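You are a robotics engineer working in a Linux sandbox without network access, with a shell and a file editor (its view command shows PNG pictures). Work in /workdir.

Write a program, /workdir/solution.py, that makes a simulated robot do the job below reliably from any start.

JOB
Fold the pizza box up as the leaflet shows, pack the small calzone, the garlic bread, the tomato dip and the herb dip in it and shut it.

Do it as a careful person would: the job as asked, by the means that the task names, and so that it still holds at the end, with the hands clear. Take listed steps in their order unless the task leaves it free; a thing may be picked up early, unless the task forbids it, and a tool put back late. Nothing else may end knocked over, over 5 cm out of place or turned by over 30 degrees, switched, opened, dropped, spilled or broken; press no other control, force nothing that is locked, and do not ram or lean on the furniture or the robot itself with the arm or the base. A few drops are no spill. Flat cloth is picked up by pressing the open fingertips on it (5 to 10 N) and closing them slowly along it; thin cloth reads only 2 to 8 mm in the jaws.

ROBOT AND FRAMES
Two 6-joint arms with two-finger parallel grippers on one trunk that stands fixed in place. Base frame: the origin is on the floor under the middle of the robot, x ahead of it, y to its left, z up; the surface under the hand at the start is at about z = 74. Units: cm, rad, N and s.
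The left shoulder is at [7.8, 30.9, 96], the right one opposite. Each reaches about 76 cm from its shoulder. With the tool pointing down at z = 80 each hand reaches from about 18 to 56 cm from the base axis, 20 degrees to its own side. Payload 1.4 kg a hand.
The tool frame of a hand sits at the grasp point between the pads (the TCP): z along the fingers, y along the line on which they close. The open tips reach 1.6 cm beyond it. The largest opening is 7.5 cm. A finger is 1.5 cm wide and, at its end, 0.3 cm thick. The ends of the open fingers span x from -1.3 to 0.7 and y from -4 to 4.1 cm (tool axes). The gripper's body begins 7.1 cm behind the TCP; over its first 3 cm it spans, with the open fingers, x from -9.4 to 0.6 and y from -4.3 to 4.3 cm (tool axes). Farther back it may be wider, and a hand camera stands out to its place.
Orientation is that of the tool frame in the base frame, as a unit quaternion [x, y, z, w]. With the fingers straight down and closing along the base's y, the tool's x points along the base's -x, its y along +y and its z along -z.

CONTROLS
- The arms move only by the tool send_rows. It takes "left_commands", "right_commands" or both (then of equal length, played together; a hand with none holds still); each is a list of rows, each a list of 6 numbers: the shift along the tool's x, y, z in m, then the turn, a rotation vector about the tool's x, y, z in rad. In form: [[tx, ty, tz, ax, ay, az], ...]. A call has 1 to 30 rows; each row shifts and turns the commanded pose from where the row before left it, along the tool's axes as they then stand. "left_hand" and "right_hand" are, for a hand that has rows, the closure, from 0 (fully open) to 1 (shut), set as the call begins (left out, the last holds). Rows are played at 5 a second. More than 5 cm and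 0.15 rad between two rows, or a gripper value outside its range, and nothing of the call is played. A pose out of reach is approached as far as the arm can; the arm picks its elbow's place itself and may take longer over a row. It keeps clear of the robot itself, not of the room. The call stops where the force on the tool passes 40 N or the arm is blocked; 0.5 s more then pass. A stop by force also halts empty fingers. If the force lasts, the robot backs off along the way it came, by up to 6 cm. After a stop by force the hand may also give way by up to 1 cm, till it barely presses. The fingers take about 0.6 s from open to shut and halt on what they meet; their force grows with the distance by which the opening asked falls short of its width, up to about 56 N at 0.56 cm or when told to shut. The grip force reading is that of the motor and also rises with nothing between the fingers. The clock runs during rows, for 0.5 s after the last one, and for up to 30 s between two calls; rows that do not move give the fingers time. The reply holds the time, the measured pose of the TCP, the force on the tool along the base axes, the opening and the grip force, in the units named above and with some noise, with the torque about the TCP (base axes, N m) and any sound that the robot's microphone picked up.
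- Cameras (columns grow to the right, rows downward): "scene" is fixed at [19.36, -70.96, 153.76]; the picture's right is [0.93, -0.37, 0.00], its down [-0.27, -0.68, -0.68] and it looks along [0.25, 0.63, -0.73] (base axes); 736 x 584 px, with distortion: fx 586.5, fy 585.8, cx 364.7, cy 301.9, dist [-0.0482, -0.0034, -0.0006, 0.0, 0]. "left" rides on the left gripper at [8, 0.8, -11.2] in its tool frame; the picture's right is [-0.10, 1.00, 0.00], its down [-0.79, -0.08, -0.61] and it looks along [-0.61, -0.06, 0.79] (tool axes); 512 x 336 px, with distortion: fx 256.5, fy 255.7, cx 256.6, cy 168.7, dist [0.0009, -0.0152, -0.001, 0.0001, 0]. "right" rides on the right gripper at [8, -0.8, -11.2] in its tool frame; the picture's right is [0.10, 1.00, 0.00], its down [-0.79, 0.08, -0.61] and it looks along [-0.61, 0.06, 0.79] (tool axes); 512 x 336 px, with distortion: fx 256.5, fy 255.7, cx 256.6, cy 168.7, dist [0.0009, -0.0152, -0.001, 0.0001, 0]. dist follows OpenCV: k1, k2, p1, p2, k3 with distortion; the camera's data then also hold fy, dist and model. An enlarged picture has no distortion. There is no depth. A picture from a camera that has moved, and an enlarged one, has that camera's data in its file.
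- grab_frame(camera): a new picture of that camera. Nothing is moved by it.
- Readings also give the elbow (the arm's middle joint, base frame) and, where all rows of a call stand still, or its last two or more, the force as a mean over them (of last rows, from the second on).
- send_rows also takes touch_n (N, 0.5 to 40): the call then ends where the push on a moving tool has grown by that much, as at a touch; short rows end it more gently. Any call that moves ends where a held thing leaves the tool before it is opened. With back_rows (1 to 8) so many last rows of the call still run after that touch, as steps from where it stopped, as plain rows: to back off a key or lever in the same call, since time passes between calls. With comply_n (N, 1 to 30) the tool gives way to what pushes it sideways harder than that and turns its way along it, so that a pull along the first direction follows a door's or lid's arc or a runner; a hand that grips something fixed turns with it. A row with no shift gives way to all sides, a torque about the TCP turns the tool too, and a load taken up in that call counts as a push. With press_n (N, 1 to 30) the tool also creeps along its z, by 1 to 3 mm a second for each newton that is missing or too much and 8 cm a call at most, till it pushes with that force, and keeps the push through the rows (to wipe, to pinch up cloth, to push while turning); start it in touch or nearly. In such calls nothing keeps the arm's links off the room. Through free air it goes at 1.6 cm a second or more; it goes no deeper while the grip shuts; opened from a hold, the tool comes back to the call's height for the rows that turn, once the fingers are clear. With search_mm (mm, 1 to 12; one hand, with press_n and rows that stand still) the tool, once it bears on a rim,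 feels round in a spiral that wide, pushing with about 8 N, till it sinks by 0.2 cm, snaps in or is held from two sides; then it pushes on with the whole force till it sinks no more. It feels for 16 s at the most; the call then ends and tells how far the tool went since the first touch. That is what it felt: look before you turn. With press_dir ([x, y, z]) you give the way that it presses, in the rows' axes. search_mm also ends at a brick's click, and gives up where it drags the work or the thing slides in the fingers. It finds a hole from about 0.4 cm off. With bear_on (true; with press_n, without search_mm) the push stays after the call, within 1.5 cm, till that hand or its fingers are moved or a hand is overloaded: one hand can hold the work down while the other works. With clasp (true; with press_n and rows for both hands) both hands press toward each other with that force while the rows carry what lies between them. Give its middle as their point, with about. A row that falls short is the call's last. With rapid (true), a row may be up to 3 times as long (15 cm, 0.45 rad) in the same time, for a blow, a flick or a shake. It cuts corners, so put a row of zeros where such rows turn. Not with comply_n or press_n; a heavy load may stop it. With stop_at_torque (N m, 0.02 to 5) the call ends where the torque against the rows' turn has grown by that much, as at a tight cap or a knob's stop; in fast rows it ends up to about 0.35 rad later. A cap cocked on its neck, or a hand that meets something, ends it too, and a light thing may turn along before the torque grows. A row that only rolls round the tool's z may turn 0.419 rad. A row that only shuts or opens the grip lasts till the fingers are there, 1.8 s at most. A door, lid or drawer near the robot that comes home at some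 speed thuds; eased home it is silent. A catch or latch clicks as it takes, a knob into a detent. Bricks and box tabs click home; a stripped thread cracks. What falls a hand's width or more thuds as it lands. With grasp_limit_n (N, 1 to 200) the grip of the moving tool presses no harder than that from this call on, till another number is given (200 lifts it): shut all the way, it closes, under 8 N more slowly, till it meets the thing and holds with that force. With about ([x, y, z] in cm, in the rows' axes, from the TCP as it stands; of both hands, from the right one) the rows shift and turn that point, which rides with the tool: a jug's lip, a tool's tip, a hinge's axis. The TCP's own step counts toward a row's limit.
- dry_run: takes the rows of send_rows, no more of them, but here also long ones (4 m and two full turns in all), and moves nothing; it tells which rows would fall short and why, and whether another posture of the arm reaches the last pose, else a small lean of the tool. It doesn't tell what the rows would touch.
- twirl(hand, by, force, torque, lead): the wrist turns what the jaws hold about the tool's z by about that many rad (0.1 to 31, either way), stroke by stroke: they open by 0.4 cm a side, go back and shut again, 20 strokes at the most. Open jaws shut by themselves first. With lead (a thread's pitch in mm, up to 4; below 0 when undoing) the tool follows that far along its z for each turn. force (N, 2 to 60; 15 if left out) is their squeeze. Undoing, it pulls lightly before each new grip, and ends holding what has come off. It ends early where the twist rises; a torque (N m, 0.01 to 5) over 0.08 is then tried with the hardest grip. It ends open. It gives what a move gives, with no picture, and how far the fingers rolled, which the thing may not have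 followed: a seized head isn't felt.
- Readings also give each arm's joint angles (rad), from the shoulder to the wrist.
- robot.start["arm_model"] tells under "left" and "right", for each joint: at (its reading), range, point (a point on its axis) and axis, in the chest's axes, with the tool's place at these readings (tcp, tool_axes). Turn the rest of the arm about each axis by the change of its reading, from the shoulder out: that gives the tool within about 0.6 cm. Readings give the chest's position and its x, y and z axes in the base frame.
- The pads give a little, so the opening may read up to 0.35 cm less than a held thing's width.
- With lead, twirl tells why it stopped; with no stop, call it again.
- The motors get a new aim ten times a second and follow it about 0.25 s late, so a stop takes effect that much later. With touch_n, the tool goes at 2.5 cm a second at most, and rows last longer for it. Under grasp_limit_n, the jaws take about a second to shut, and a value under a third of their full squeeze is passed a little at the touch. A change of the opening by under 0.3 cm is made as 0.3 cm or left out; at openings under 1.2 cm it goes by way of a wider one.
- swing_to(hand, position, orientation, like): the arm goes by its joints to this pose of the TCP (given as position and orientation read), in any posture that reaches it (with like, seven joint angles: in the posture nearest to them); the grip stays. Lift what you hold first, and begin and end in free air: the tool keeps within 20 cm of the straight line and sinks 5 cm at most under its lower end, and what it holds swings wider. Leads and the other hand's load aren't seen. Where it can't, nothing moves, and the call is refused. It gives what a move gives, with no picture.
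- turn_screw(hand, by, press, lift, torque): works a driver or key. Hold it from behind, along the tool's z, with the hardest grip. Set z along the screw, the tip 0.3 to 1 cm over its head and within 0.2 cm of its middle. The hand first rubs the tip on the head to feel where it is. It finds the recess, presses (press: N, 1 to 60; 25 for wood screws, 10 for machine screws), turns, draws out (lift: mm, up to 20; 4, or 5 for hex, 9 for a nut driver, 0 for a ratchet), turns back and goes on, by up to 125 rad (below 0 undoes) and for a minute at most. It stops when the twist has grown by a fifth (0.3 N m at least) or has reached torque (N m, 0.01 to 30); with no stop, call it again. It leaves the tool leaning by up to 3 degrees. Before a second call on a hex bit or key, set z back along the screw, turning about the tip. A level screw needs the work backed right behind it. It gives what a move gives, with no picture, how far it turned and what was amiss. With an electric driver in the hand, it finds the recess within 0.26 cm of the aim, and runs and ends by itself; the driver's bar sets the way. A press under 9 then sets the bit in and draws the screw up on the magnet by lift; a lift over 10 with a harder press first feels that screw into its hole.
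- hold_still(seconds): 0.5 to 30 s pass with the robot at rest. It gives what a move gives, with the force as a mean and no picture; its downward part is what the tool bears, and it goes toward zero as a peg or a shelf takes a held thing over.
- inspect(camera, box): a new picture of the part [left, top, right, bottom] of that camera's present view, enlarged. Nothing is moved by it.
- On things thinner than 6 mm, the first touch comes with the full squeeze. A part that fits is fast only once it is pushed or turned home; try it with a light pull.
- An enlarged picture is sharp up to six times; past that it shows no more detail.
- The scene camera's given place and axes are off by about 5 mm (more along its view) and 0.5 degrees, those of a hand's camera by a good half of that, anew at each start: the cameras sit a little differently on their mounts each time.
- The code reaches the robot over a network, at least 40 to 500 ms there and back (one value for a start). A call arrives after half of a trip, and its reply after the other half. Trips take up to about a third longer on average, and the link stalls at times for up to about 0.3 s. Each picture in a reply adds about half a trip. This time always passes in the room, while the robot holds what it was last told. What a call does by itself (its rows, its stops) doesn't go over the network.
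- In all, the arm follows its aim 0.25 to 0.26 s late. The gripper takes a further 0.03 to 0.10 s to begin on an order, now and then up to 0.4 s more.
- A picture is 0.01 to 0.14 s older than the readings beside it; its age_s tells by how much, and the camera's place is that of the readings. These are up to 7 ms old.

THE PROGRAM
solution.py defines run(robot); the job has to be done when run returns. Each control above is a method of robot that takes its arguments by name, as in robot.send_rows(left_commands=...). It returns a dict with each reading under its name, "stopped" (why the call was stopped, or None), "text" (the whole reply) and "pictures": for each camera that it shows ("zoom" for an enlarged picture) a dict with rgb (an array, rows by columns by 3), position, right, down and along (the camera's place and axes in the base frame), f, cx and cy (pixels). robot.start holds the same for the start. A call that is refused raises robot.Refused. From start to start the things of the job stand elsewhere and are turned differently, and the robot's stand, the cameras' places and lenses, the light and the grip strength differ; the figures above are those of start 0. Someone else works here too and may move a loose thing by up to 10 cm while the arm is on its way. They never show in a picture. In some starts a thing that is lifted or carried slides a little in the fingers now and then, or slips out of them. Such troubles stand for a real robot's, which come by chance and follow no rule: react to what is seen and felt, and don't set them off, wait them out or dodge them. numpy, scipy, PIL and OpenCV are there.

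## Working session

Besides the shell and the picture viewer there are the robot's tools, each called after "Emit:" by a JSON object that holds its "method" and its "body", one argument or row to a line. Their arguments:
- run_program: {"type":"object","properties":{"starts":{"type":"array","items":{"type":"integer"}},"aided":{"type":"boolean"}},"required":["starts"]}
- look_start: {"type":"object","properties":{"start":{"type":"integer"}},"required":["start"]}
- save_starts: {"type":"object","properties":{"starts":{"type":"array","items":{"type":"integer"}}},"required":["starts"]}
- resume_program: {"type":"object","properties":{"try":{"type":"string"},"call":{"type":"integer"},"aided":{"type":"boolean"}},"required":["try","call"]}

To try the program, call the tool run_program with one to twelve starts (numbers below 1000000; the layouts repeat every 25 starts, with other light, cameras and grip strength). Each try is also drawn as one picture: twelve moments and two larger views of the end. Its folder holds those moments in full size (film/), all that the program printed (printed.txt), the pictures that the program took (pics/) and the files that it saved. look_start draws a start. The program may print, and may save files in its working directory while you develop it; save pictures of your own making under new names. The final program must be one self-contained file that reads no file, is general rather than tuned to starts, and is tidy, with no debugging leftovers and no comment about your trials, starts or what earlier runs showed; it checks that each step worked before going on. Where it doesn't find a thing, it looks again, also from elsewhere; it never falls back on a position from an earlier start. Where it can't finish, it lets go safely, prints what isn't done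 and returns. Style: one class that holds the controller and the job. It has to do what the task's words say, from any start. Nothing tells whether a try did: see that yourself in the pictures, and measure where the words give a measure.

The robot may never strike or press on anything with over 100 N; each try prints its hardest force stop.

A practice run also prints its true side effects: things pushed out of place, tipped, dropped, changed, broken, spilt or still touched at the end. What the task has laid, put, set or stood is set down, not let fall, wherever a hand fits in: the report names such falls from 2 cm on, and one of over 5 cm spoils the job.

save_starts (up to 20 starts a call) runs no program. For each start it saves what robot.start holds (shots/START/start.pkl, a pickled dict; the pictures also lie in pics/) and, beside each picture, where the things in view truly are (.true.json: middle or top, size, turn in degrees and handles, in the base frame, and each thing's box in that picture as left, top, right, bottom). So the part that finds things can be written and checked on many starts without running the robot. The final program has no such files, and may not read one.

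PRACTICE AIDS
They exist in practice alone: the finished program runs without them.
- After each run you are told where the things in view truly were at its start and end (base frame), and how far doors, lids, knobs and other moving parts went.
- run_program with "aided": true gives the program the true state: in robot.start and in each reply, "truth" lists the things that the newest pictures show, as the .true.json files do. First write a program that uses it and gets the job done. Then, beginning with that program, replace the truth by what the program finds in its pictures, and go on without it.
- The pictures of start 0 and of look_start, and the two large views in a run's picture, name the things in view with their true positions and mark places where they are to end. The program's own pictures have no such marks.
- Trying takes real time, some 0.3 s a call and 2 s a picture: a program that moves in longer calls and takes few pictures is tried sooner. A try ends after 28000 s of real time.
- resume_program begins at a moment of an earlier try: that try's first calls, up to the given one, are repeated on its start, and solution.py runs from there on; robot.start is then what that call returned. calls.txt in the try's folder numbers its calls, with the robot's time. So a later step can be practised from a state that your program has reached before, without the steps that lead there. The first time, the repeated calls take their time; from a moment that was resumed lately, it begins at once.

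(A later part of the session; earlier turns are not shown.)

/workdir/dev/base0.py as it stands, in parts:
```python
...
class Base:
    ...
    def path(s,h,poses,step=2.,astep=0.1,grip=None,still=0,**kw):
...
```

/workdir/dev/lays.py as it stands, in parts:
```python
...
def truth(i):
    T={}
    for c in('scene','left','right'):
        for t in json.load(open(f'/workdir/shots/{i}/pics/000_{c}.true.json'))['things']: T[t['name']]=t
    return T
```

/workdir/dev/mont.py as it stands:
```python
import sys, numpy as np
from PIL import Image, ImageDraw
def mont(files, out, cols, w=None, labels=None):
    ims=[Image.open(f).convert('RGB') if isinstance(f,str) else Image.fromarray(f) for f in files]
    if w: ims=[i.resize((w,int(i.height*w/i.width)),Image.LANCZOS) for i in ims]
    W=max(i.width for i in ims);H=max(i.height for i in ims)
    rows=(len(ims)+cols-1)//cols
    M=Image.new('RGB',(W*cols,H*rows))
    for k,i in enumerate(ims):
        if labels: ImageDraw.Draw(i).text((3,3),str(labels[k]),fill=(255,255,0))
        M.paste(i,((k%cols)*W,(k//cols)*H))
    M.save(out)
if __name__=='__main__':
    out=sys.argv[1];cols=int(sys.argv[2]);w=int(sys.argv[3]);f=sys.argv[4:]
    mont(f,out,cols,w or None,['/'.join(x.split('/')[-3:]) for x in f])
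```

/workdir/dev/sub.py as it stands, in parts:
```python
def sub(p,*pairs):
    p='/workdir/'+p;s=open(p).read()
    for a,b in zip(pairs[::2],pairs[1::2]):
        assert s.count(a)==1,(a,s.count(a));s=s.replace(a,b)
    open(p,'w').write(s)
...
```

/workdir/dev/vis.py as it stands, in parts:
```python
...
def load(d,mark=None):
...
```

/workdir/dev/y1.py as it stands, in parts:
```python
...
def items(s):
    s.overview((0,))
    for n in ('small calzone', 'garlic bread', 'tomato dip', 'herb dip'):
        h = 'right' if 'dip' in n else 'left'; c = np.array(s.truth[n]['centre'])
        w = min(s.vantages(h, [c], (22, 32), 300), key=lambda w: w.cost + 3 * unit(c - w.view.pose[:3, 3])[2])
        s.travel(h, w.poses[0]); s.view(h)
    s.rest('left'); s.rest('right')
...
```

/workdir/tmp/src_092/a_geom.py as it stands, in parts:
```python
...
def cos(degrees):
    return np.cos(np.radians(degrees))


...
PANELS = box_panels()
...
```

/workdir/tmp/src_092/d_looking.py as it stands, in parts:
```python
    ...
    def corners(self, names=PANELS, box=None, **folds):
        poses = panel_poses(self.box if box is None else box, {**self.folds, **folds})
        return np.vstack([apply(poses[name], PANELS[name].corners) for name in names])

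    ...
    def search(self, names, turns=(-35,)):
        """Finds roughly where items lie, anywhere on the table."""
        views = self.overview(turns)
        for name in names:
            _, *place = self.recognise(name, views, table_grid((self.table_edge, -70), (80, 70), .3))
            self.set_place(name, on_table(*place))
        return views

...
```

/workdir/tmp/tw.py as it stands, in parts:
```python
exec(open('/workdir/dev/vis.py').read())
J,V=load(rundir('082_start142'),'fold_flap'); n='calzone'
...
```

```bash
cd /workdir && sed -n 1,266p src/d_looking.py
```

```text
    # ------------------------------------------------------------ looking

    def camera_pose(self, hand, q, given):
        arm = self.arms[hand]
        return true_pose(arm, q) @ arm.mount @ np.linalg.inv(read_pose(arm, q)) @ given

    def view(self, camera, around=None):
        """A new picture, enlarged around some points if these are given."""
        if around is None:
            picture = self.call('grab_frame', camera=camera)['pictures'][camera]
        else:
            pixels, size = project(self.cameras[camera], around), vec(*self.cameras[camera].size[::-1])
            part = np.r_[(pixels.min(0) - 20).clip(0, size - 60), (pixels.max(0) + 20).clip(60, size)]
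            picture = self.call('inspect', camera=camera, box=part.astype(int).tolist())['pictures']['zoom']
        view = camera_of(picture)
        view.camera, view.given = camera, view.pose
        if camera in HANDS:
            view.q = self.joints(camera)
            view.pose = self.camera_pose(camera, view.q, view.given)[0]
            view.doubt = np.repeat([.08, .004], 3) * (1 + np.linalg.norm(self.arms[camera].force) / 3)
        else:
            view.pose = self.scene_flaw @ view.given
            view.doubt = np.repeat([.15, .0005], 3)
        view.tones = tones_of(picture) - self.casts[camera]
        view.open = open_parts(view, [self.body(hand) for hand in HANDS])
        return view

    def state(self):
        return np.r_[self.box[:2, 3], yaw_of(self.box), list(self.folds.values())]

    def lid_angle(self):
        return self.folds['back'] + self.folds['lid']

    def corners(self, names=PANELS, box=None, **folds):
        poses = panel_poses(self.box if box is None else box, {**self.folds, **folds})
        return np.vstack([apply(poses[name], PANELS[name].corners) for name in names])

    def vantages(self, hand, targets, distances, count):
        """Rated poses from which the hand's camera faces one of the targets."""
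        def draw():
            yaw, tilt, lean = self.random.uniform((0, -45, -40), (360, 45, 50))
            pose = turn(UP, yaw) @ finger_pose(0, tilt, lean)
            sighted = apply(pose, EYE + self.random.uniform(*distances) * SIGHT)
            return option([shift(targets[self.random.integers(len(targets))] - sighted) @ pose], OPEN)

        solids = [(pose, half + 2) for pose, half in self.solids(['unseen things'])] + self.solids()
        other, ways = self.claim(OTHER[hand]), []
        for _ in range(12):
            if len(ways) < count:
                ways += [way for way in self.rate(hand, [draw() for _ in range(150)], solids)
                         if way.cost < .3 and crowding(way.body, other) < 0]
        for way in ways:
            way.view = SimpleNamespace(**vars(self.cameras[hand]))
            way.view.pose = way.poses[0] @ self.arms[hand].camera
            way.view.open = open_parts(way.view, [way.body, self.body(OTHER[hand])])
        if not ways:
            raise RuntimeError('the %s hand finds no place to look from' % hand)
        return ways

    def overview(self, turns):
        """Pictures of the table from both hands, turned inward by some angles, and from the scene camera."""
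        views = []
        for inward in turns:
            for hand in HANDS:
                rest = shift(0, 0, 8) @ self.rest_pose(hand)
                self.travel(hand, turn(UP, -inward * np.sign(rest[1, 3]), rest[:3, 3]) @ rest, OPEN)
            views += [self.view(camera) for camera in self.cameras]
        return views

    def survey(self):
        """Finds the flat blank and the leaflet, with the cameras as the robot reckons them."""
        self.things = {'leaflet': block(on_table(0, 0), (55, -80, 0), (99, 80, 30)),
                       'unseen things': block(on_table(0, 0), (0, -99, 0), (99, 99, 4))}
        views = []
        for turns in ((-35, 25), (-5, 50)):
            views += self.overview(turns)
            for camera in self.cameras:
                own = [view for view in views if view.camera == camera]
                tones = np.vstack([from_above(view, GRID[50:90, 40:-40]).reshape(-1, 3) for view in own])
                tones = tones[tones[:, 0] > np.nanmedian(tones[:, 0]) - .3]
                cast = np.float32(np.percentile(tones, 20, axis=0) * (0, 1, 1) - GREY)
                self.casts[camera] += cast
                for view in own:
                    view.tones -= cast
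                    view.doubt = np.repeat([1, .045] if camera in HANDS else [.6, .009], 3)
            blank = find_blank(views)
            for view, step in zip(views, blank.cameras):
                view.pose, view.doubt = nudge(view.pose, step), view.doubt / 4
            leaflet = find_leaflet(views)
            if blank.match > .55 and leaflet.match > .4:
                break
        else:
            raise RuntimeError('the flat box and its leaflet are not found')
        self.box = on_table(*blank.state[:3])
        stand = on_table(*leaflet.state) @ LEAFLET_LEAN
        self.things['leaflet'] = block(stand, (-.3, -21.5, -10), (18, 21.5, 30))
        return views

    def telling_poses(self, hand, count):
        """Poses from which pictures of the blank tell most about the arm's flaws."""
        arm = self.arms[hand]
        ways = self.vantages(hand, apply(self.box, np.outer(range(-12, 33, 4), EY)), (22, 38), 70)
        q, cameras = np.vstack([way.q for way in ways]), []
        for shares in np.eye(len(FLAWS) + 1, len(FLAWS)):
            set_flaws(arm, shares)
            cameras.append(true_pose(arm, q) @ arm.mount @ arm.camera)
        gains = []
        for way, slopes in zip(ways, np.stack([difference(cameras[-1], c) for c in cameras[:-1]], -1)):
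            edges = in_sight(way.view, box_edges(self.state(), way.view.pose[:3, 3]))
            firmness = edges.camera_slopes.T * edges.weight * edges.bare @ edges.camera_slopes
            variance = 4 * np.linalg.inv(firmness + np.eye(6) / 99) + PLAY
            gains.append(slopes.T @ np.linalg.solve(variance, slopes))
        known, chosen = np.eye(len(FLAWS)), []
        for _ in range(count):
            k = np.argmax(np.linalg.slogdet(known + gains)[1] - [way.cost / 4 for way in ways])
            known = known + gains.pop(k)
            chosen.append(ways.pop(k))
        return chosen

    def fit_flaws(self, views):
        """Fits the flaws of both arms and the place of the blank to pictures from the hands."""
        shares = np.zeros(2 * len(FLAWS))
        for doubt in (1, .6, .6):
            state, measured = self.state(), {hand: [] for hand in HANDS}
            for view in views:
                view.pose = self.camera_pose(view.camera, view.q, view.given)[0]
                view.doubt = doubt * np.repeat([1.3, .05], 3)
                fit = align([view], box_edges, state, np.full(len(state), .001), 60)
                if fit.match > .55:
                    weights = np.linalg.inv(np.linalg.cholesky(fit.variance[-6:, -6:] + PLAY))
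                    seen = np.linalg.inv(self.box) @ nudge(view.pose, fit.cameras[0])
                    measured[view.camera].append((view.q, view.given, seen, weights))
            if min(map(len, measured.values())) < 8:
                return False

            def misses(guess):
                rows = []
                for hand, own in zip(HANDS, np.split(guess[3:], 2)):
                    set_flaws(self.arms[hand], own)
                    q, given, seen, weights = map(np.array, zip(*measured[hand]))
                    miss = difference(self.camera_pose(hand, q, given), on_table(*guess[:3]) @ seen)
                    rows.extend(np.einsum('nij,nj->ni', weights, miss))
                return np.concatenate(rows + [guess[3:]])

            best = least_squares(misses, np.r_[state[:3], shares], loss='soft_l1', f_scale=2, ftol=1e-3).x
            left_over = misses(best)[:-len(shares)].reshape(-1, 6)
            self.box, shares = on_table(*best[:3]), best[3:]
            self.P('flaws', best[:3], np.linalg.norm(shares).round(1), np.linalg.norm(left_over, axis=1).round().astype(int))
        return np.mean(np.linalg.norm(left_over, axis=1) < 5) > .85

    def calibrate(self):
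        """Learns from pictures of the flat blank where the hands and the cameras really are."""
        for _ in range(2):
            views = self.survey()
            for hand in HANDS:
                ways = self.telling_poses(hand, 10)
                while ways:
                    ways.sort(key=lambda way: -abs(way.q - self.arms[hand].goal).max())
                    with contextlib.suppress(RuntimeError):
                        self.travel(hand, ways.pop().poses[0])
                        views.append(self.view(hand))
                self.rest(hand)
            if self.fit_flaws([view for view in views if view.camera in HANDS]):
                break
        else:
            raise RuntimeError('the pictures of the flat box do not agree')
        scene = self.view('scene', self.corners())
        scene.doubt = np.repeat([.9, .012], 3)
        fit = align([scene], box_edges, self.state(), np.full(len(self.state()), .001), 60)
        self.scene_flaw = nudge(scene.pose, fit.cameras[0]) @ np.linalg.inv(scene.given)
        self.P('scene', fit.match, fit.cameras[0] * (1, 1, 1, 57, 57, 57))
        self.rear_hand, self.front_hand = self.near, self.far = HANDS if self.box[1, 1] > 0 else HANDS[::-1]
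        self.bare_table, self.table_edge = find_table([view for view in views if view.camera in HANDS])

    def look(self, hand, *names):
        """Takes a free hand over the box, and measures where that stands and how it is folded."""
        wanted = np.r_[[True] * 3, np.isin(CREASES, names)]
        spread = np.r_[np.r_[.3, .3, 1, np.full(len(CREASES), 9)][wanted], np.repeat([.08, .004], 3)]

        def merit(way):
            edges = in_sight(way.view, box_edges(self.state(), way.view.pose[:3, 3]))
            slopes = np.c_[edges.slopes[:, wanted], edges.camera_slopes] * spread
            firmness = slopes.T * edges.weight * (.1 + .3 * edges.bare) @ slopes + np.eye(len(spread))
            left = np.diag(np.linalg.inv(firmness))[:-6]
            return -np.log(left).sum() - way.cost / 2 - abs(way.q - self.arms[hand].goal).max()

        views, middle = [], self.corners(names or ['base']).mean(0)
        for searches, enough in ((1, .56), (15, .5), (80, .4)):
            with contextlib.suppress(RuntimeError):
                ways = self.vantages(hand, [middle], (22 + len(views), 34 + len(views)), 25)
                self.travel(hand, max(ways, key=merit).poses[0], OPEN)
            views = views or [self.view(OTHER[hand]), self.view('scene', self.corners())]
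            views.append(self.view(hand))
            fit = track_box(views, self.state(), names, searches)
            self.tracked(fit, names)
            if fit.match > enough:
                self.box = on_table(*fit.state[:3])
                for name, angle in zip(CREASES, fit.state[3:]):
                    if name in names or self.folds[name]:
                        self.folds[name] = angle
                return
        raise RuntimeError('the box does not look as it should')

    def set_place(self, name, pose):
        size = {**ITEMS, 'board': BOARD}[name].size
        self.places[name], self.things[name] = pose, block(pose, size * (-.5, -.5, 0), size * (.5, .5, 1))

    def side_of(self, name):
        return HANDS[int(self.places[name][1, 3] < 0)]

    def recognise(self, name, views, grid):
        """How well an item is seen, and its x, y and yaw; a calzone that fell may lie upside down."""
        looks = [ITEMS[name], UPTURNED] if name == 'calzone' and name in self.fallen else [ITEMS[name]]
        found = [find_item(views, item, grid) for item in looks]
        self.items[name] = looks[found.index(max(found))]
        return max(found)

    def search(self, names, turns=(-35,)):
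        """Finds roughly where items lie, anywhere on the table."""
        views = self.overview(turns)
        for name in names:
            _, *place = self.recognise(name, views, table_grid((self.table_edge, -70), (80, 70), .3))
            self.set_place(name, on_table(*place))
        return views

    def locate(self, name, hand):
        """Finds an item exactly, from close above it; returns that view."""
        for turns in ((-45, 0), (-20, 30), ()):
            around = self.places[name][:3, 3]
            way = min(self.vantages(hand, [around], (24, 34), 30),
                      key=lambda way: way.cost / 2 + 8 * unit(around - way.view.pose[:3, 3])[2])
            self.travel(hand, way.poses[0], OPEN)
            view = self.view(hand)
            place = self.spot(name, view)
            if place is not None:
                self.set_place(name, place)
                return view
            if turns:
                self.search([name], turns)
        raise RuntimeError('the %s is not found' % name)

    def spot(self, name, view, reach=16):
        """Where a picture shows an item near its last place: in the box, on the board or on the table."""
        around = self.places[name][:2, 3]
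        grid = table_grid(around - reach, around + reach, .16)
        _, *place = self.recognise(name, [view], grid + .5 * UP)
        ring = apply(on_table(*place), oval(*ITEMS[name].size[:2] + 3))
        wooden = merged(brownness(from_above(view, ring[None]))[0])
        floor = BOARD.size[2] * (wooden > self.items[name].wooden)
        if abs(apply(np.linalg.inv(self.box), ring.mean(0))).max() < 10:
            floor = CARD
        score, *place = self.recognise(name, [view], grid + floor * UP)
        self.P('spot', name, '%.2f' % score, vec(*place), floor, '^' * (self.items[name] is UPTURNED))
        return shift(0, 0, floor) @ on_table(*place) if score > .4 else None

    def find_board(self, under, views):
        around = self.places[under][:2, 3]
        _, *place = find_item(views, BOARD, table_grid(around - 22, around + 22, .4))
        self.set_place('board', on_table(*place))
        self.P('board', vec(*place))

    def find_things(self):
        views = self.search(ITEMS)
        self.find_board('calzone', views + [self.locate(name, self.side_of(name)) for name in ITEMS])
        self.things.pop('unseen things', None)
```

```bash
cd /workdir && cat dev/vis.py | head -60; ls runs/093_start144 | head; sed -n 345,366p runs/093_start144/calls.txt | cut -c1-160; grep -n "def track_box" -A32 src/b_vision.py; grep -n "def raise_side\b" -A50 src/f_steps.py
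```

```text
# offline helpers
import sys,glob,pickle,json,time
sys.path.insert(0,'/workdir/dev')
from mont import mont
exec(''.join(open(f).read() for f in sorted(glob.glob('/workdir/src/[a-y]_*.py'))))
np.set_printoptions(precision=2, suppress=True, linewidth=200)
def rundir(r): return sorted(glob.glob('/workdir/runs/%s*'%r))[0]
def draw(view,rgb,state,cam=np.zeros(6),shape=None,k=1):
    v=SimpleNamespace(**{**vars(view),'pose':nudge(view.pose,cam)})
    e=in_sight(v,(shape or box_edges)(state,v.pose[:3,3]))
    im=rgb.copy(); im[view.open==0,2]=np.minimum(im[view.open==0,2],195)+60
    im=cv2.resize(im,None,fx=k,fy=k,interpolation=cv2.INTER_CUBIC)
    for p,b in zip(e.pixels,e.bare): cv2.circle(im,np.round((p+.5)*k-.5).astype(int).tolist(),1,(0,255,0) if b else (0,0,255),-1)
    return im
def load(d,mark=None):
    M=pickle.load(open(d+'/marks.pkl','rb'));J=Job.__new__(Job);J.P=print
    if M: J.__dict__.update(pickle.loads(M[mark or list(M)[-1]]))
    W=pickle.load(open(d+'/views.pkl','rb'));V=[]
    for c,p,r,T in pickle.load(open(d+'/pics.pkl','rb')):
        if c in W:
            v=SimpleNamespace(**W[c]);p=list(p.values())[0];v.rgb=p['rgb'];v.tones=tones_of(p)-v.cast
            v.open=np.unpackbits(v.open)[:v.size[0]*v.size[1]].reshape(v.size);v.call,v.reading,v.truth=c,r,T;V.append(v)
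    return J,V
calls.txt
film
film.png
log.txt
marks.pkl
pics
pics.pkl
printed.txt
sent.pkl
solution.py
345 438.1 s hold_still
346 438.2 s grab_frame
347 438.4 s dry_run
348 440.7 s send_rows
349 440.8 s dry_run
350 443.1 s send_rows
351 443.2 s dry_run
352 444.5 s send_rows
353 445.1 s dry_run
354 447.3 s send_rows
355 447.5 s grab_frame
356 447.7 s inspect
357 448.0 s grab_frame
358 448.9 s dry_run
359 450.6 s send_rows
360 450.8 s grab_frame
361 453.0 s dry_run
362 454.7 s send_rows
363 454.8 s grab_frame
364 464.3 s grab_frame
365 464.6 s dry_run
366 465.4 s send_rows
296:def track_box(views, state, unsure, searches):
297-    """Finds the box, which may have been moved, and the angles of the creases that are unsure."""
298-    open_ = np.r_[[False] * 3, np.isin(CREASES, unsure)]
299-    spread, fits = np.r_[2, 2, 5, np.where(state[3:], 3, .7)], []
300-    for k, move in enumerate(np.random.default_rng(searches).normal(0, (5, 5, 10), (searches, 3))):
301-        guess = np.r_[state[:3] + move * (k > 0), state[3:]]
302-        fits.append(align(views, functools.partial(box_edges, unsure=unsure), guess, spread, 40))
303-        if fits[-1].match > .62:
304-            break
305-    fit = max(fits, key=lambda fit: fit.score)
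306-    spread = np.where(open_, 9, np.r_[.3, .3, 1, spread[3:]])
307-    for name in unsure * min(len(unsure), 2):
308-        chosen = np.arange(len(state)) == 3 + CREASES.index(name)
309-        state = np.where(open_, fit.state, np.r_[fit.state[:3], state[3:]])
310-        fits = [align(views, box_edges, np.where(chosen, angle, state), spread, 8)
311-                for angle in (*state[chosen], *range(-5, 120, 20))]
312-        fit = max(fits, key=lambda fit: fit.score)
313-    return fit
251:    def raise_side(self, side):
252-        """Bends a side over till it stays upright, and holds it while its front ear is folded in."""
253-        name, ear, hand = side + ' side', side + ' front ear', self.rear_hand
254-        for _ in self.until({name: 74, ear: 60}):
255-            self.lay_front_down(lambda: self.overbend_way(name), (39, -9, 10))
256-            self.rest(self.front_hand)
257-            way = self.overbend_way(name)
258-            self.travel(hand, way.poses[0], OPEN)
259-            self.follow(hand, way.poses[1])
260-            self.settle(hand, .3)
261-            self.take(hand)
262-            if self.folds[name] < 78:
263-                self.follow(hand, way.poses[2:5 if self.folds[ear] < 30 else 4], -3 * UP)
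264-                self.wait(15)
265-                self.note('over', hand, pic=True)
266-                self.follow(hand, way.poses[5], 0)
267-                self.folds[side + ' back ear'] -= 5
268-            self.follow(hand, way.poses[6], -5 * UP)
269-            self.folds[name], self.holder = 85, hand
270-            self.held_at = shift((self.pose(hand) - way.poses[6])[2, 3] * UP) @ way.poses[6]
271-            self.follow(hand, self.held_at, -3 * UP)
272-            self.look(self.front_hand, name)
273-            if self.folds[ear] < 60:
274-                ahead = {self.near: lambda: self.overbend_way(self.far + ' side'),
275-                         self.far: lambda: self.sweep_way(self.near + ' back ear', 115, alone=True)}
276-                self.bring((39, -3, 21), lambda: self.ear_way(ear), ahead[side])
277-                self.fold_front_ear(ear)
278-            self.let_go(5, 4)
279-            self.rest(hand)
280-            self.look(self.front_hand, name, ear)
281-
282-    def fold_front_ear(self, name):
283-        hand = self.front_hand
284-        self.push(self.holder, -10 * UP)
285-        self.look(hand)
286-        way = self.ear_way(name)
287-        self.travel(hand, way.poses[0], OPEN)
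288-        self.follow(hand, shift(1.5 * UP) @ way.poses[1])
289-        self.settle(hand, .3)
290-        self.follow(hand, way.poses[1], -2 * UP, pace=.5)
291-        self.push(hand, -8 * UP)
292-        self.follow(hand, way.poses[2], width=3.5, pace=3)
293-        self.follow(hand, way.poses[3:-2], 0, OPEN, pace=1.2)
294-        self.settle(hand, .4)
295-        self.wait(2)
296-        self.note('ear', hand, pic=True)
297-        self.note('by', self.holder)
298-        self.follow(hand, way.poses[-2:])
299-        self.folds[name] = 78
300-
301-    def sweep(self, way, seconds):
```

```bash
cd /workdir && export OMP_NUM_THREADS=1 && cat > tmp/v144.py <<'E'
import sys
sys.path.insert(0,'/workdir/dev')
exec(open('/workdir/dev/vis.py').read())
J,V=load('/workdir/runs/093_start144')
ims=[]
for v in V:
    if v.call in (355,356,357,360,363,414):
        im=v.rgb.copy(); im[v.open==0,2]=np.minimum(im[v.open==0,2],195)+60
        im=cv2.resize(im,(640,420)); cv2.putText(im,'%d %s'%(v.call,v.camera),(5,20),0,.7,(255,0,0),2); ims.append(im)
print(len(ims))
cv2.imwrite('tmp/v144.png',np.vstack([np.hstack(ims[:3]),np.hstack(ims[3:6])])[...,::-1])
E
python3 tmp/v144.py
```

```text
6
```

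View /workdir/tmp/v144.png

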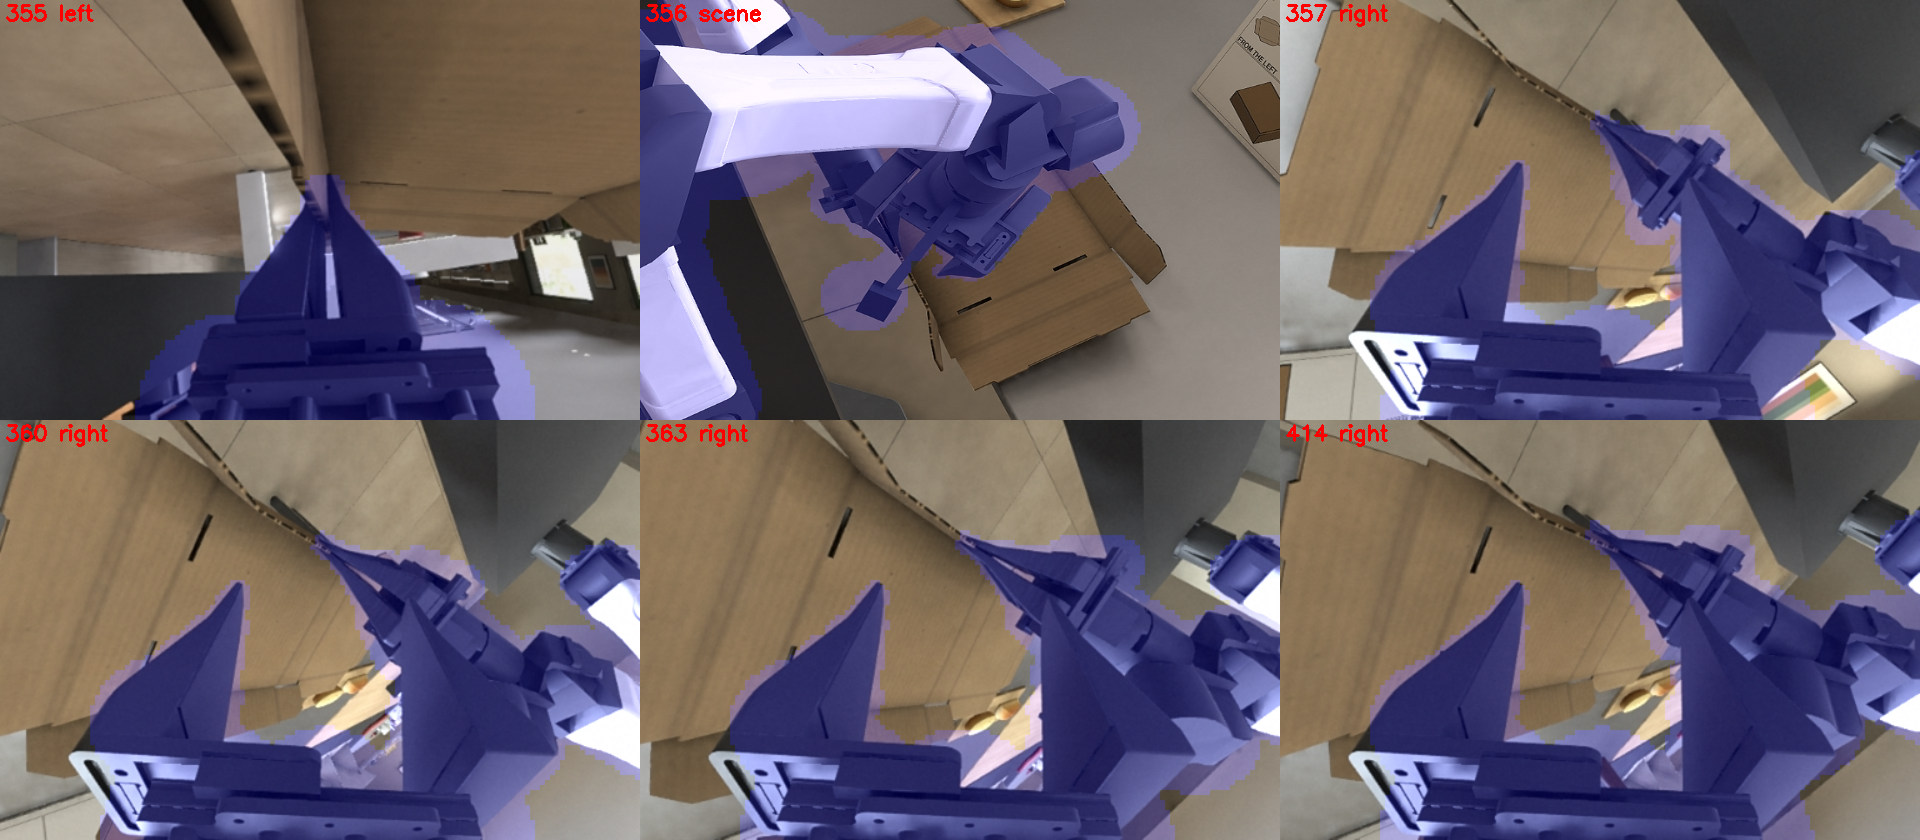

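```bash
cd /workdir && export OMP_NUM_THREADS=1 && cat > tmp/v144b.py <<'E'
import sys
sys.path.insert(0,'/workdir/dev')
exec(open('/workdir/dev/vis.py').read())
J,V=load('/workdir/runs/093_start144')
print('edge',J.table_edge)
for v in V:
    if v.call in (330,356,357,393,413,414,468,469):
        for t in v.truth:
            if t.get('name')=='pizza box' or 'base' in t.get('name',''):
                print(v.call,{k:(x if not isinstance(x,(list,dict)) or len(str(x))<80 else '...') for k,x in t.items()})
        print(v.call,v.reading['left_position'],v.reading['left_wrist_force'])
E
python3 tmp/v144b.py | cut -c1-400; grep -n "table_edge" src/*.py; grep -n "def bring" -B2 -A75 src/f_steps.py; grep -n "def lay_front_down" -A32 src/f_steps.py
```

```text
edge 30.5
src/c_motion.py:54:        self.bare_table, self.table_edge = None, None
src/d_looking.py:174:        self.bare_table, self.table_edge = find_table([view for view in views if view.camera in HANDS])
src/d_looking.py:223:            _, *place = self.recognise(name, views, table_grid((self.table_edge, -70), (80, 70), .3))
src/e_ways.py:363:        if min(room, path[:, 0].min() - self.table_edge) < needed:
src/f_steps.py:59:                   self.corners(['base'], box)[:, 0].min() + 1.5 - self.table_edge)
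src/f_steps.py:603:        spots = spots[(spots[:, 0] > self.table_edge + 5)
106-        return on_table(*liked + steps * best)
107-
108:    def bring(self, liked, *plans, aloft=False):
109-        """The holding hand slides the box to where the plans work; returns the way of the first."""
110-        hand, target = self.holder, self.best_place(liked, plans, aloft)
111-        for _ in range(2):
112-            if np.linalg.norm(difference(self.box, target) * np.repeat([1, 30], 3)) > 1.5:
113-                self.rest(OTHER[hand])
114-                self.held_at = target @ np.linalg.inv(self.box) @ self.goal(hand)
115-                self.follow(hand, self.held_at, 0, pace=1)
116-                self.settle(hand, .3)
117-                self.box = target
118-                self.look(OTHER[hand])
119-        return plans[0]()
120-
121-    def take_aloft(self, way):
122-        """The holding hand tips the box, and the other closes on a panel."""
123-        box, moves = self.box, way.moves
124-        if way.lift:
125-            self.rest(way.hand)
126-            self.together({self.holder: moves @ self.held_at})
127-            self.settle(self.holder, .3)
128-        try:
129-            self.box = moves[-1] @ box
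130-            self.travel(way.hand, way.poses[0], OPEN)
131-        finally:
132-            self.box = box
133-        self.settle(way.hand, .5)
134-        self.follow(way.hand, way.poses[1])
135-        self.settle(way.hand, .3)
136-        self.note('around', way.hand, pic=True)
137-        self.take(way.hand)
138-
139-    def until(self, least):
140-        """Counts the attempts while a crease is folded less than it should be."""
141-        for attempt in range(5):
142-            short = [name for name, angle in least.items() if self.folds[name] < angle - attempt]
143-            if not short:
144-                return
145-            if attempt < 4:
146-                yield attempt
147-        raise RuntimeError('the %s does not stay folded' % short[0])
148-
149-    # ------------------------------------------------------------ folding the tray
150-
151-    def raise_front(self):
152-        """Takes the front end of the blank up, and ends with the front hand shut on it."""
153-        hand = self.front_hand
154-        self.hold_down(self.raise_options())
155-        for _ in range(4):
156-            way, inward = self.best(hand, self.raise_options(), FRONT), self.box[:3, 1]
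157-            over, planted, at_edge = way.poses[:3]
158-            if self.folds['front'] < 5:
159-                self.travel(hand, over, way.width)
160-                self.follow(hand, shift(0, 0, .9) @ planted)
161-                self.settle(hand)
162-                for loosening in (True, False):
163-                    self.follow(hand, planted, -3 * UP, pace=.3)
164-                    self.follow(hand, at_edge, 5 * inward - 3 * UP, pace=.15)
165-                    self.note('edge', hand)
166-                    if loosening:
167-                        self.follow(hand, [shift(0, 0, z) @ at_edge for z in (1.6, .6)], 5 * inward, pace=.5)
168-                        self.follow(hand, shift(0, 0, .6) @ planted, 0, pace=.3)
169-            else:
170-                self.travel(hand, shift(-1.5 * inward) @ over, way.width)
171-                self.follow(hand, shift(.5 * UP - 1.5 * inward) @ planted)
172-                self.settle(hand)
173-                self.follow(hand, shift(.5 * UP + .5 * inward) @ at_edge, 5 * inward, pace=.5)
174-            self.follow(hand, way.poses[3:6], 5 * inward, pace=.8)
175-            self.follow(hand, way.poses[6:-1], 2 * inward)
176-            self.note('upright', hand, pic=True)
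177-            if self.pinch(hand) > .1:
178-                self.follow(hand, way.poses[-1], 0)
179-                self.folds['front'], self.holder, self.held_at = way.angle, hand, way.poses[-1]
180-                return
181-            self.look(hand, 'front')
182-        raise RuntimeError('the front wall does not come up')
183-
--
695-        self.lift_off(hand)
696-
697:    def bring_in_reach(self, name, hand):
698-        """Food at the end of the reach is drawn nearer with its board, by less than 4 cm in all."""
699-        for _ in range(3):
700-            self.find_board(name, [self.locate(food, hand) for food in self.on_board()])
701-            if self.board_drawn > 2.3 or self.grasp_cost(name, *ITEMS) < 4.2:
702-                return
703-            before = self.places[name]
704-            toward = unit((self.arms[hand].point[0] - before[:3, 3]) * (1, 1, 0))
705-            self.draw_board(hand, toward, 3.8 - self.board_drawn)
706-            self.locate(name, hand)
707-            self.board_drawn += apart(before, self.places[name])
708-
709-    def pack(self, name):
710-        hand, item = self.side_of(name), ITEMS[name]
711-        if name in self.on_board() and (name == 'calzone' or self.grasp_cost(name, *ITEMS) > 4.2):
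712-            self.bring_in_reach(name, hand)
713-        if name == 'calzone' and self.grasp_cost(name) > min(self.grasp_cost(name, 'garlic bread') + 3, 7):
714-            self.pack('garlic bread')
715-        for left in range(6, -1, -1):
716-            facing = self.box @ turn(UP, 180 * (self.front_hand == 'left'))
717-            target = facing @ shift(*item.place, CARD) @ turn(UP, 90)
718-            miss = np.linalg.inv(target) @ self.places[name]
719-            askew = 0 if item.round else 4 * abs(miss[1, 0])
720-            if max(np.linalg.norm(miss[:2, 3]), askew) < 1.5 + self.variety:
721-                return
722-            if left:
723-                self.move_item(name, hand, self.next_place(name, hand, target))
724-                self.look(hand)
725-                self.locate(name, hand)
726-                self.set_upright(name, hand)
727-        raise RuntimeError('the %s does not get to its place' % name)
728-
729-    # ------------------------------------------------------------ shutting
730-
731:    def bring_for_shutting(self):
732-        self.bring((40, -12, 9), self.swing_way, self.brace_way, self.cradle_way, aloft=True)
733-
734-    def astride(self, way, stance, force=None):
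735-        """Aims that take the rear hand to one of its stances astride the lid's crease."""
736-        k = list(ASTRIDE).index(stance) - len(ASTRIDE)
737-        return self.course(way.hand, way.poses[k], way.forces[k] if force is None else force, STRADDLE, 1)
738-
739-    def straddle(self, way):
740-        """The rear hand opens, keeps one finger on the lid and takes the other down the back wall."""
741-        for _ in range(3):
742-            for stance in ('wide', 'over'):
743-                self.send({way.hand: self.astride(way, stance)})
744-                self.note(stance, way.hand)
745-            if (self.pose(way.hand) - self.goal(way.hand))[2, 3] < 1.6:
746-                break
747-        else:
748-            raise RuntimeError('a finger catches on the lid')
749-        for stance in ('eased', 'holding'):
750-            self.send({way.hand: self.astride(way, stance)})
751-        self.note('holding', way.hand)
752-
753-    def swing_lid_over(self):
754-        """The rear hand swings the lid over while the front hand keeps the box from sliding."""
755-        front, rear = self.front_hand, self.rear_hand
756-        self.hold_front(2.6)
757-        if not feasible(self.swing_way, self.brace_way, self.cradle_way):
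758-            self.bring_for_shutting()
759-        self.push(front, -12 * UP)
760-        self.look(rear, *LID[:3])
761-        way, brace, backward = self.swing_way(), self.brace_way(), self.box[:3, 1]
762-        self.P('brace', brace.cost, brace.q[3])
763-        self.travel(rear, way.poses[0], 0)
764-        self.push(front, 2.5 * backward - 12 * UP)
765-        self.follow(rear, way.poses[1:-len(ASTRIDE)], way.forces[1:-len(ASTRIDE)], pace=1.2)
766-        self.wait(5)
767-        self.note('swung', rear)
768-        self.note('swung', front, pic=True)
769-        pushed_along = (self.goal(front) - self.pose(front))[:3, 3] @ backward
770-        if apart(self.pose(rear), self.goal(rear)) > 2.5 or pushed_along > 1.3:
771-            raise RuntimeError('the back wall does not come up')
772-        self.release(front, 1.5)
773-        self.holder = None
774-        self.follow(front, brace.poses[:-2], 2.5 * backward, brace.width)
775-        self.straddle(way)
776-        self.note('over', front, pic=True)
777-        self.follow(front, brace.poses[-2:], 0)
778-        return way
779-
780-    def tuck_flap(self, swing):
781-        """The front hand bends the flap and leads it behind the front wall; the rear hand bears the push."""
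782-        front, rear = self.front_hand, self.rear_hand
783-        way, backward = self.cradle_way(), self.box[:3, 1]
784-        higher = shift((self.box @ self.hinge('flap') - way.creases[0])[:3, 3])
785-        self.travel(front, higher @ way.poses[0], way.widths[0])
786-        self.follow(front, [higher @ way.poses[1], way.poses[1]], pace=.8)
787-        self.settle(front, .3)
788-        self.send({rear: self.astride(swing, 'eased', -1.5 * backward)})
789-        self.note('cradle', front)
790-        for pose, width, crease, (*_, newtons) in zip(way.poses[2:], way.widths, way.creases, CRADLE):
791-            force = crease[:3, :3] @ (0, newtons, 1.3)
792-            self.send({front: self.course(front, pose, force, width, .6),
793-                       rear: self.astride(swing, 'eased', -(force @ backward) * backward)})
794-            self.note('cradle', front, pic=newtons == 3.5)
795-        self.send({front: self.course(front, way.poses[-1], 2 * backward - 2 * UP),
796-                   rear: self.astride(swing, 'home')})
797-        self.note('home', rear)
798-        self.release(front, 6)
799-        self.back_off(front, 5)
800-        self.folds.update(back=88, lid=84, flap=88)
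801-
802-    def is_shut(self):
803-        return self.lid_angle() > 177
804-
805-    def flap_is_in(self):
806-        return self.lid_angle() > 180.5 or self.lid_angle() > 167 and self.folds['flap'] > 82
227:    def lay_front_down(self, plan, liked):
228-        """Leaves the blank with its front end flat, at a place where the plan works."""
229-        hand = self.front_hand
230-        if self.holder is None and not feasible(plan):
231-            self.take_blank()
232-        if self.holder == hand:
233-            self.bring(liked, plan, self.flatten_way)
234-            self.rest(self.rear_hand)
235-            self.let_go(9)
236-            self.folds['front'] = 45
237-            self.look(hand, 'front')
238-        for _ in range(3):
239-            if self.folds['front'] < 22:
240-                return
241-            way = self.flatten_way()
242-            self.rest(self.rear_hand)
243-            self.travel(hand, way.poses[0], 0)
244-            self.follow(hand, way.poses[1:], pace=1.2)
245-            self.push(hand, -8 * UP)
246-            self.lift_off(hand)
247-            self.folds['front'] = 14
248-            self.look(hand, 'front')
249-        raise RuntimeError('the front wall does not lie down')
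250-
251-    def raise_side(self, side):
252-        """Bends a side over till it stays upright, and holds it while its front ear is folded in."""
253-        name, ear, hand = side + ' side', side + ' front ear', self.rear_hand
254-        for _ in self.until({name: 74, ear: 60}):
255-            self.lay_front_down(lambda: self.overbend_way(name), (39, -9, 10))
256-            self.rest(self.front_hand)
257-            way = self.overbend_way(name)
258-            self.travel(hand, way.poses[0], OPEN)
259-            self.follow(hand, way.poses[1])Traceback (most recent call last):
  File "/workdir/tmp/v144b.py", line 9, in <module>
    if t.get('name')=='pizza box' or 'base' in t.get('name',''):
       ^^^^^
AttributeError: 'str' object has no attribute 'get'
```

```bash
cd /workdir && export OMP_NUM_THREADS=1 && cat > tmp/v144b.py <<'E'
import sys
sys.path.insert(0,'/workdir/dev')
exec(open('/workdir/dev/vis.py').read())
J,V=load('/workdir/runs/093_start144')
for v in V:
    if v.call in (330,357,414,469):
        print(v.call,type(v.truth), str({k:x for k,x in v.truth.items() if 'box' in k or 'base' in k})[:420])
        print(v.call,v.reading['left_position'],v.reading['left_wrist_force'])
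E
python3 tmp/v144b.py | cut -c1-500; sed -n 40,106p src/f_steps.py; grep -n "def overbend_way" -A22 src/e_ways.py
```

```text
330 <class 'dict'> {'pizza box': {'name': 'pizza box', 'centre': [37.5, -7.0, 74.2], 'size': [19.3, 20.3, 0.3], 'yaw': 2.0, 'tilt': 0, 'foot_top_z': [74.0, 74.3], 't': 330}, 'box leaflet': {'name': 'box leaflet', 'centre': [78.7, -15.6, 87.3], 'size': [42.0, 19.3, 26.5], 'yaw': -89.0, 'tilt': 0, 'foot_top_z': [74.0, 100.5], 't': 156}}
330 [28.95, 37.6, 94.32] [0.5, 0.1, -1.6]
357 <class 'dict'> {'pizza box': {'name': 'pizza box', 'centre': [37.1, -7.6, 76.1], 'size': [19.3, 20.3, 0.3], 'yaw': 0.0, 'tilt': 13, 'foot_top_z': [73.5, 78.7], 't': 357}, 'box leaflet': {'name': 'box leaflet', 'centre': [78.7, -15.6, 87.3], 'size': [42.0, 19.3, 26.5], 'yaw': -89.0, 'tilt': 0, 'foot_top_z': [74.0, 100.5], 't': 156}}
357 [27.04, -6.79, 78.15] [-0.7, -0.5, 2.6]
414 <class 'dict'> {'pizza box': {'name': 'pizza box', 'centre': [37.3, -7.0, 74.9], 'size': [19.3, 20.3, 0.3], 'yaw': 1.0, 'tilt': 6, 'foot_top_z': [73.8, 76.1], 't': 414}, 'box leaflet': {'name': 'box leaflet', 'centre': [78.7, -15.6, 87.3], 'size': [42.0, 19.3, 26.5], 'yaw': -89.0, 'tilt': 0, 'foot_top_z': [74.0, 100.5], 't': 156}}
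414 [27.02, -6.17, 76.17] [-0.4, 1.3, 4.9]
469 <class 'dict'> {'pizza box': {'name': 'pizza box', 'centre': [37.7, -6.8, 74.3], 'size': [19.3, 20.3, 0.3], 'yaw': 2.0, 'tilt': 1, 'foot_top_z': [73.9, 74.7], 't': 469}, 'box leaflet': {'name': 'box leaflet', 'centre': [78.7, -15.6, 87.3], 'size': [42.0, 19.3, 26.5], 'yaw': -89.0, 'tilt': 0, 'foot_top_z': [74.0, 100.5], 't': 156}}
469 [27.35, -6.1, 76.38] [-0.1, 0.6, 5.2]
            self.travel(way.hand, way.poses[0], way.width)
            self.settle(way.hand, .3)
            self.follow(way.hand, way.poses[1])
            self.settle(way.hand)
            self.take(way.hand)
            self.holder, self.held_at = way.hand, way.poses[1]

    def let_go(self, rise, width=OPEN):
        hand, self.holder = self.holder, None
        self.release(hand, width)
        self.back_off(hand, rise)

    def room_at(self, place, aloft):
        """How much room the box has at a place, among the things and on the table."""
        box = on_table(*place)
        poses = panel_poses(box, self.folds)
        rim = np.vstack([apply(poses[name], strewn(panel.corners, 1.5)[0]) for name, panel in PANELS.items()])
        rooms = [block_distance(solid, rim).min() - 1.5 for solid in [*self.things.values(), *ROBOT_BODY]]
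        return min(*rooms, rim[:, 0].min() - (20 if aloft else 14),
                   self.corners(['base'], box)[:, 0].min() + 1.5 - self.table_edge)

    def best_place(self, liked, plans, aloft):
        """A place near the liked one (x, y, yaw) to which the box can slide and where the plans work."""
        arm, here = self.arms[self.holder], self.state()[:3]
        box, goal, grasp = self.box, arm.goal, np.linalg.inv(self.box) @ self.pose(self.holder)
        if self.front_hand == 'left':
            liked = liked[0], -liked[1], np.sign(here[2]) * 180 - liked[2]
        steps, squeezed = vec(1.5, 2.5, 4), min(-1, self.room_at(here, False) - .5)

        @functools.cache
        def work(offset):
            try:
                self.box = on_table(*liked + steps * offset)
                held = self.best(self.holder, [option([grasp])], PANELS, alone=True)
                arm.goal = held.q[0]
                return held.cost + sum(plan().cost for plan in plans)
            except RuntimeError:
                return np.inf
            finally:
                self.box, arm.goal = box, goal

        @functools.cache
        def cost(offset):
            place = liked + steps * offset
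            lack, passed = max(0, -self.room_at(place, aloft)), np.linspace(here, place, 6)[1:-1]
            if lack > 1 or any(self.room_at(on_way, False) < squeezed for on_way in passed):
                return np.inf
            return work(offset) + 6 * lack + np.square(offset).sum() / 15

        def around(offset, most=1):
            return [tuple(np.add(offset, step)) for step in itertools.product((-1, 0, 1), repeat=3)
                    if 0 < np.abs(step).sum() <= most]

        def risk(offset):
            return 1.5 * np.isinf(list(map(work, around(offset)))).sum()

        offsets = sorted(itertools.product(range(-4, 9), range(-8, 7), range(-8, 7)),
                         key=lambda offset: np.linalg.norm(offset) + 3 * np.mod(offset, 2).sum())
        best = better = next((offset for offset in offsets if cost(offset) < np.inf), None)
        if best is None:
            raise RuntimeError('there is no place for the box where the hands can work on it')
        while better:
            best, least = better, cost(better) + risk(better) - .1
            better = next((offset for offset in sorted(around(best, 3 if risk(best) else 1), key=cost)
                           if cost(offset) < least and cost(offset) + risk(offset) < least), None)
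        self.P('place', liked + steps * best, 'cost %.1f+%.1f' % (cost(best), risk(best)), work.cache_info().currsize)
        return on_table(*liked + steps * best)
94:    def overbend_way(self, name):
95-        """A side that stands half up is taken by its faces and turned to its crease's end."""
96-        hinge = self.hinge(name)
97-        edge = polar(0, self.folds[name], PANELS[name].length)
98-        options = []
99-        for along, lean, roll in itertools.product(vec(0, 3, 6) * hinge[1, 0], range(-40, 41, 10), (0, 180)):
100-            around = finger_pose(vec(along, .7 * edge[1], 1.2), 0, lean, roll)
101-            held = finger_pose(vec(along, 0, 2), 0, lean, roll)
102-            turned = [turn(EX, 90 - a) @ held for a in (90, 118, 146, 118, 85)]
103-            way = [shift(0, 0, 5) @ around, around, *turned, shift(0, 0, 5) @ held]
104-            options.append(option(hinge @ way, 1.0, (lean / 40) ** 2 + along ** 2 / 200))
105-        return self.best(self.rear_hand, options, [n for n in PANELS if rides_on(n, name)], alone=True)
106-
107-    def ear_way(self, name):
108-        """One finger keeps the front wall down, the other sweeps the ear beside it into the box."""
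109-        x, y, _ = self.hinge(name)[:3, 3]
110-        frame, away = shift(x, y, 0) @ turn(UP, 90 * np.sign(x)), -np.sign(x)
111-        options = []
112-        for tilt, lean, roll in itertools.product((0, -8, -16), range(-40, 41, 10), (0, 180)):
113-            over_box = away * cos(roll) < 0
114-            overhang = max(0, 47 * over_box - away * lean)
115-            if overhang < 20:
116-                lead, low = .55 + 4 * sin(overhang), CARD + .55 * abs(sin(lean))
```

```bash
cd /workdir && export OMP_NUM_THREADS=1 && cat > tmp/overhang.py <<'E'
import sys,re,os
sys.path.insert(0,'/workdir/dev')
exec(open('/workdir/dev/vis.py').read())
rows=[]
for d in sorted(glob.glob('/workdir/runs/0[6-9]*')):
    if not os.path.exists(d+'/log.txt') or not os.path.exists(d+'/marks.pkl'): continue
    L=open(d+'/log.txt').read().split('\n')
    try:
        M=pickle.load(open(d+'/marks.pkl','rb')); edge=pickle.loads(M[list(M)[0]])['table_edge']
    except Exception as e: continue
    for i,l in enumerate(L):
        if l.startswith(' over') and ('ls=1' in l or 'rs=1' in l):
            pl=[x for x in L[:i] if x.startswith('place')]
            pv=[x for x in L[:i] if x.startswith('look')]
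            nx=[x for x in L[i:] if x.startswith('look')]
            if not(pl and pv and nx): break
            f=lambda s:list(map(float,re.search(r'\[([^\]]*)\]',s).group(1).split()))
            a=f(pv[-1]);p=f(pl[-1])
            rows.append((edge-(a[0]-9.65*abs(cos(a[2]))),edge-(p[0]-9.65*abs(cos(p[2]))),edge,a[0]-p[0],a[1]-p[1],float(nx[0].split()[2]),os.path.basename(d)))
            break
rows.sort(reverse=True)
print(len(rows))
for r in rows[:22]: print('over %.1f planned %.1f edge %.1f dx %.1f dy %.1f match %.2f %s'%r)
E
python3 tmp/overhang.py
```

```text
114
over 2.3 planned 1.1 edge 30.5 dx -1.2 dy 2.3 match 0.28 093_start144
over 1.8 planned 1.1 edge 30.5 dx -0.7 dy 2.1 match 0.45 076_start69
over 1.0 planned -1.0 edge 28.5 dx -2.0 dy -1.8 match 0.65 093_start147
over 0.9 planned 1.1 edge 30.5 dx 0.2 dy 2.6 match 0.30 080_start94
over 0.7 planned 1.1 edge 30.5 dx 0.4 dy 2.0 match 0.62 075_start69
over 0.5 planned 1.1 edge 30.5 dx 0.6 dy 2.5 match 0.64 072_start69
over 0.4 planned -0.5 edge 29.0 dx -0.9 dy -1.9 match 0.69 071_start72
over -0.2 planned -1.1 edge 30.0 dx -0.9 dy 1.9 match 0.71 082_start133
over -0.4 planned -1.1 edge 30.0 dx -0.7 dy 2.1 match 0.82 072_start83
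over -0.4 planned -1.0 edge 28.5 dx -0.6 dy -2.4 match 0.76 075_start97
over -0.6 planned -0.5 edge 32.0 dx 0.1 dy 1.9 match 0.78 080_start116
over -0.6 planned -1.0 edge 28.5 dx -0.4 dy 2.1 match 0.76 093_start115
over -0.6 planned -1.1 edge 30.0 dx -0.5 dy 2.2 match 0.75 080_start112
over -0.7 planned -1.1 edge 30.0 dx -0.4 dy 2.4 match 0.72 077_start108
over -0.8 planned -1.0 edge 28.5 dx -0.2 dy 2.0 match 0.74 080_start115
over -0.9 planned -1.1 edge 30.0 dx -0.3 dy 1.4 match 0.70 071_start62
over -0.9 planned -0.9 edge 28.5 dx 0.0 dy 1.7 match 0.79 069_start40
over -0.9 planned -1.0 edge 28.5 dx -0.1 dy 2.1 match 0.72 076_start90
over -0.9 planned -1.1 edge 31.5 dx -0.2 dy 1.8 match 0.69 070_start66
over -0.9 planned -1.0 edge 28.5 dx -0.1 dy 2.4 match 0.73 072_start90
over -1.0 planned -1.0 edge 28.5 dx 0.0 dy 2.4 match 0.79 082_start140
over -1.1 planned -1.1 edge 30.0 dx -0.1 dy 2.2 match 0.58 082_start137
```

```bash
cd /workdir && export OMP_NUM_THREADS=1 && python3 - <<'E'
import sys
sys.path.insert(0,'/workdir/dev')
from sub import sub
sub('src/f_steps.py',"""        return min(*rooms, rim[:, 0].min() - (20 if aloft else 14),
                   self.corners(['base'], box)[:, 0].min() + 1.5 - self.table_edge)
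""","""        inboard = np.sort(self.corners(['base'], box)[:, 0] - self.table_edge)
        return min(*rooms, rim[:, 0].min() - (20 if aloft else 14), inboard[0] + 1.5, inboard[:2].mean())
""")
exec(open('/workdir/dev/vis.py').read())
print(PANELS['base'].corners)
E
sed -n 1,30p dev/build.py; python3 dev/build.py raise_sides
```

```text
[[  9.65 -10.18   0.14]
 [  9.65  10.17   0.14]
 [ -9.65  10.17   0.14]
 [ -9.65 -10.18   0.14]]
# usage: build.py LASTSTEP [rundir-prefix mark]...
import sys,glob,pickle,base64,zlib
src=''.join(open(f).read() for f in sorted(glob.glob('/workdir/src/[a-y]_*.py')))
state=[]
for r,mark in zip(sys.argv[2::2],sys.argv[3::2]):
    d=sorted(glob.glob('/workdir/runs/%s*'%r))[0];m=pickle.loads(pickle.load(open(d+'/marks.pkl','rb'))[mark])
    m['reading']={k:v for k,v in m['reading'].items() if k not in('pictures','truth')}
    state.append(base64.b64encode(zlib.compress(pickle.dumps(m))).decode());print(d.split('/')[-1],'call',m['calls'])
open('/workdir/solution.py','w').write(src+'\nLAST=%r\n'%sys.argv[1]+open('/workdir/dev/dev.py').read()+'\nSTATE=%r\n'%state)
```

```bash
cd /workdir && python3 dev/build.py shut && for r in runs/093_*; do echo $r $(grep -c FAIL $r/log.txt) $(tail -1 $r/log.txt | cut -c1-80); done; python3 tmp/inside.py 093 | tail -12
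```

```text
runs/093_start109 0 == shut: call 1518, 1790 s, real 2651
runs/093_start110 0 == shut: call 1403, 1595 s, real 2433
runs/093_start115 0 == shut: call 1414, 1852 s, real 2796
runs/093_start143 0 == shut: call 1329, 1571 s, real 2433
runs/093_start144 2 == shut: call 1453, 1806 s, real 2766
runs/093_start146 0 == shut: call 1387, 1762 s, real 2678
runs/093_start147 0 == shut: call 1574, 1768 s, real 2668
runs/093_start149 0 == shut: call 1449, 1738 s, real 2587
runs/093_start152 0 == shut: call 1407, 2019 s, real 3048
```

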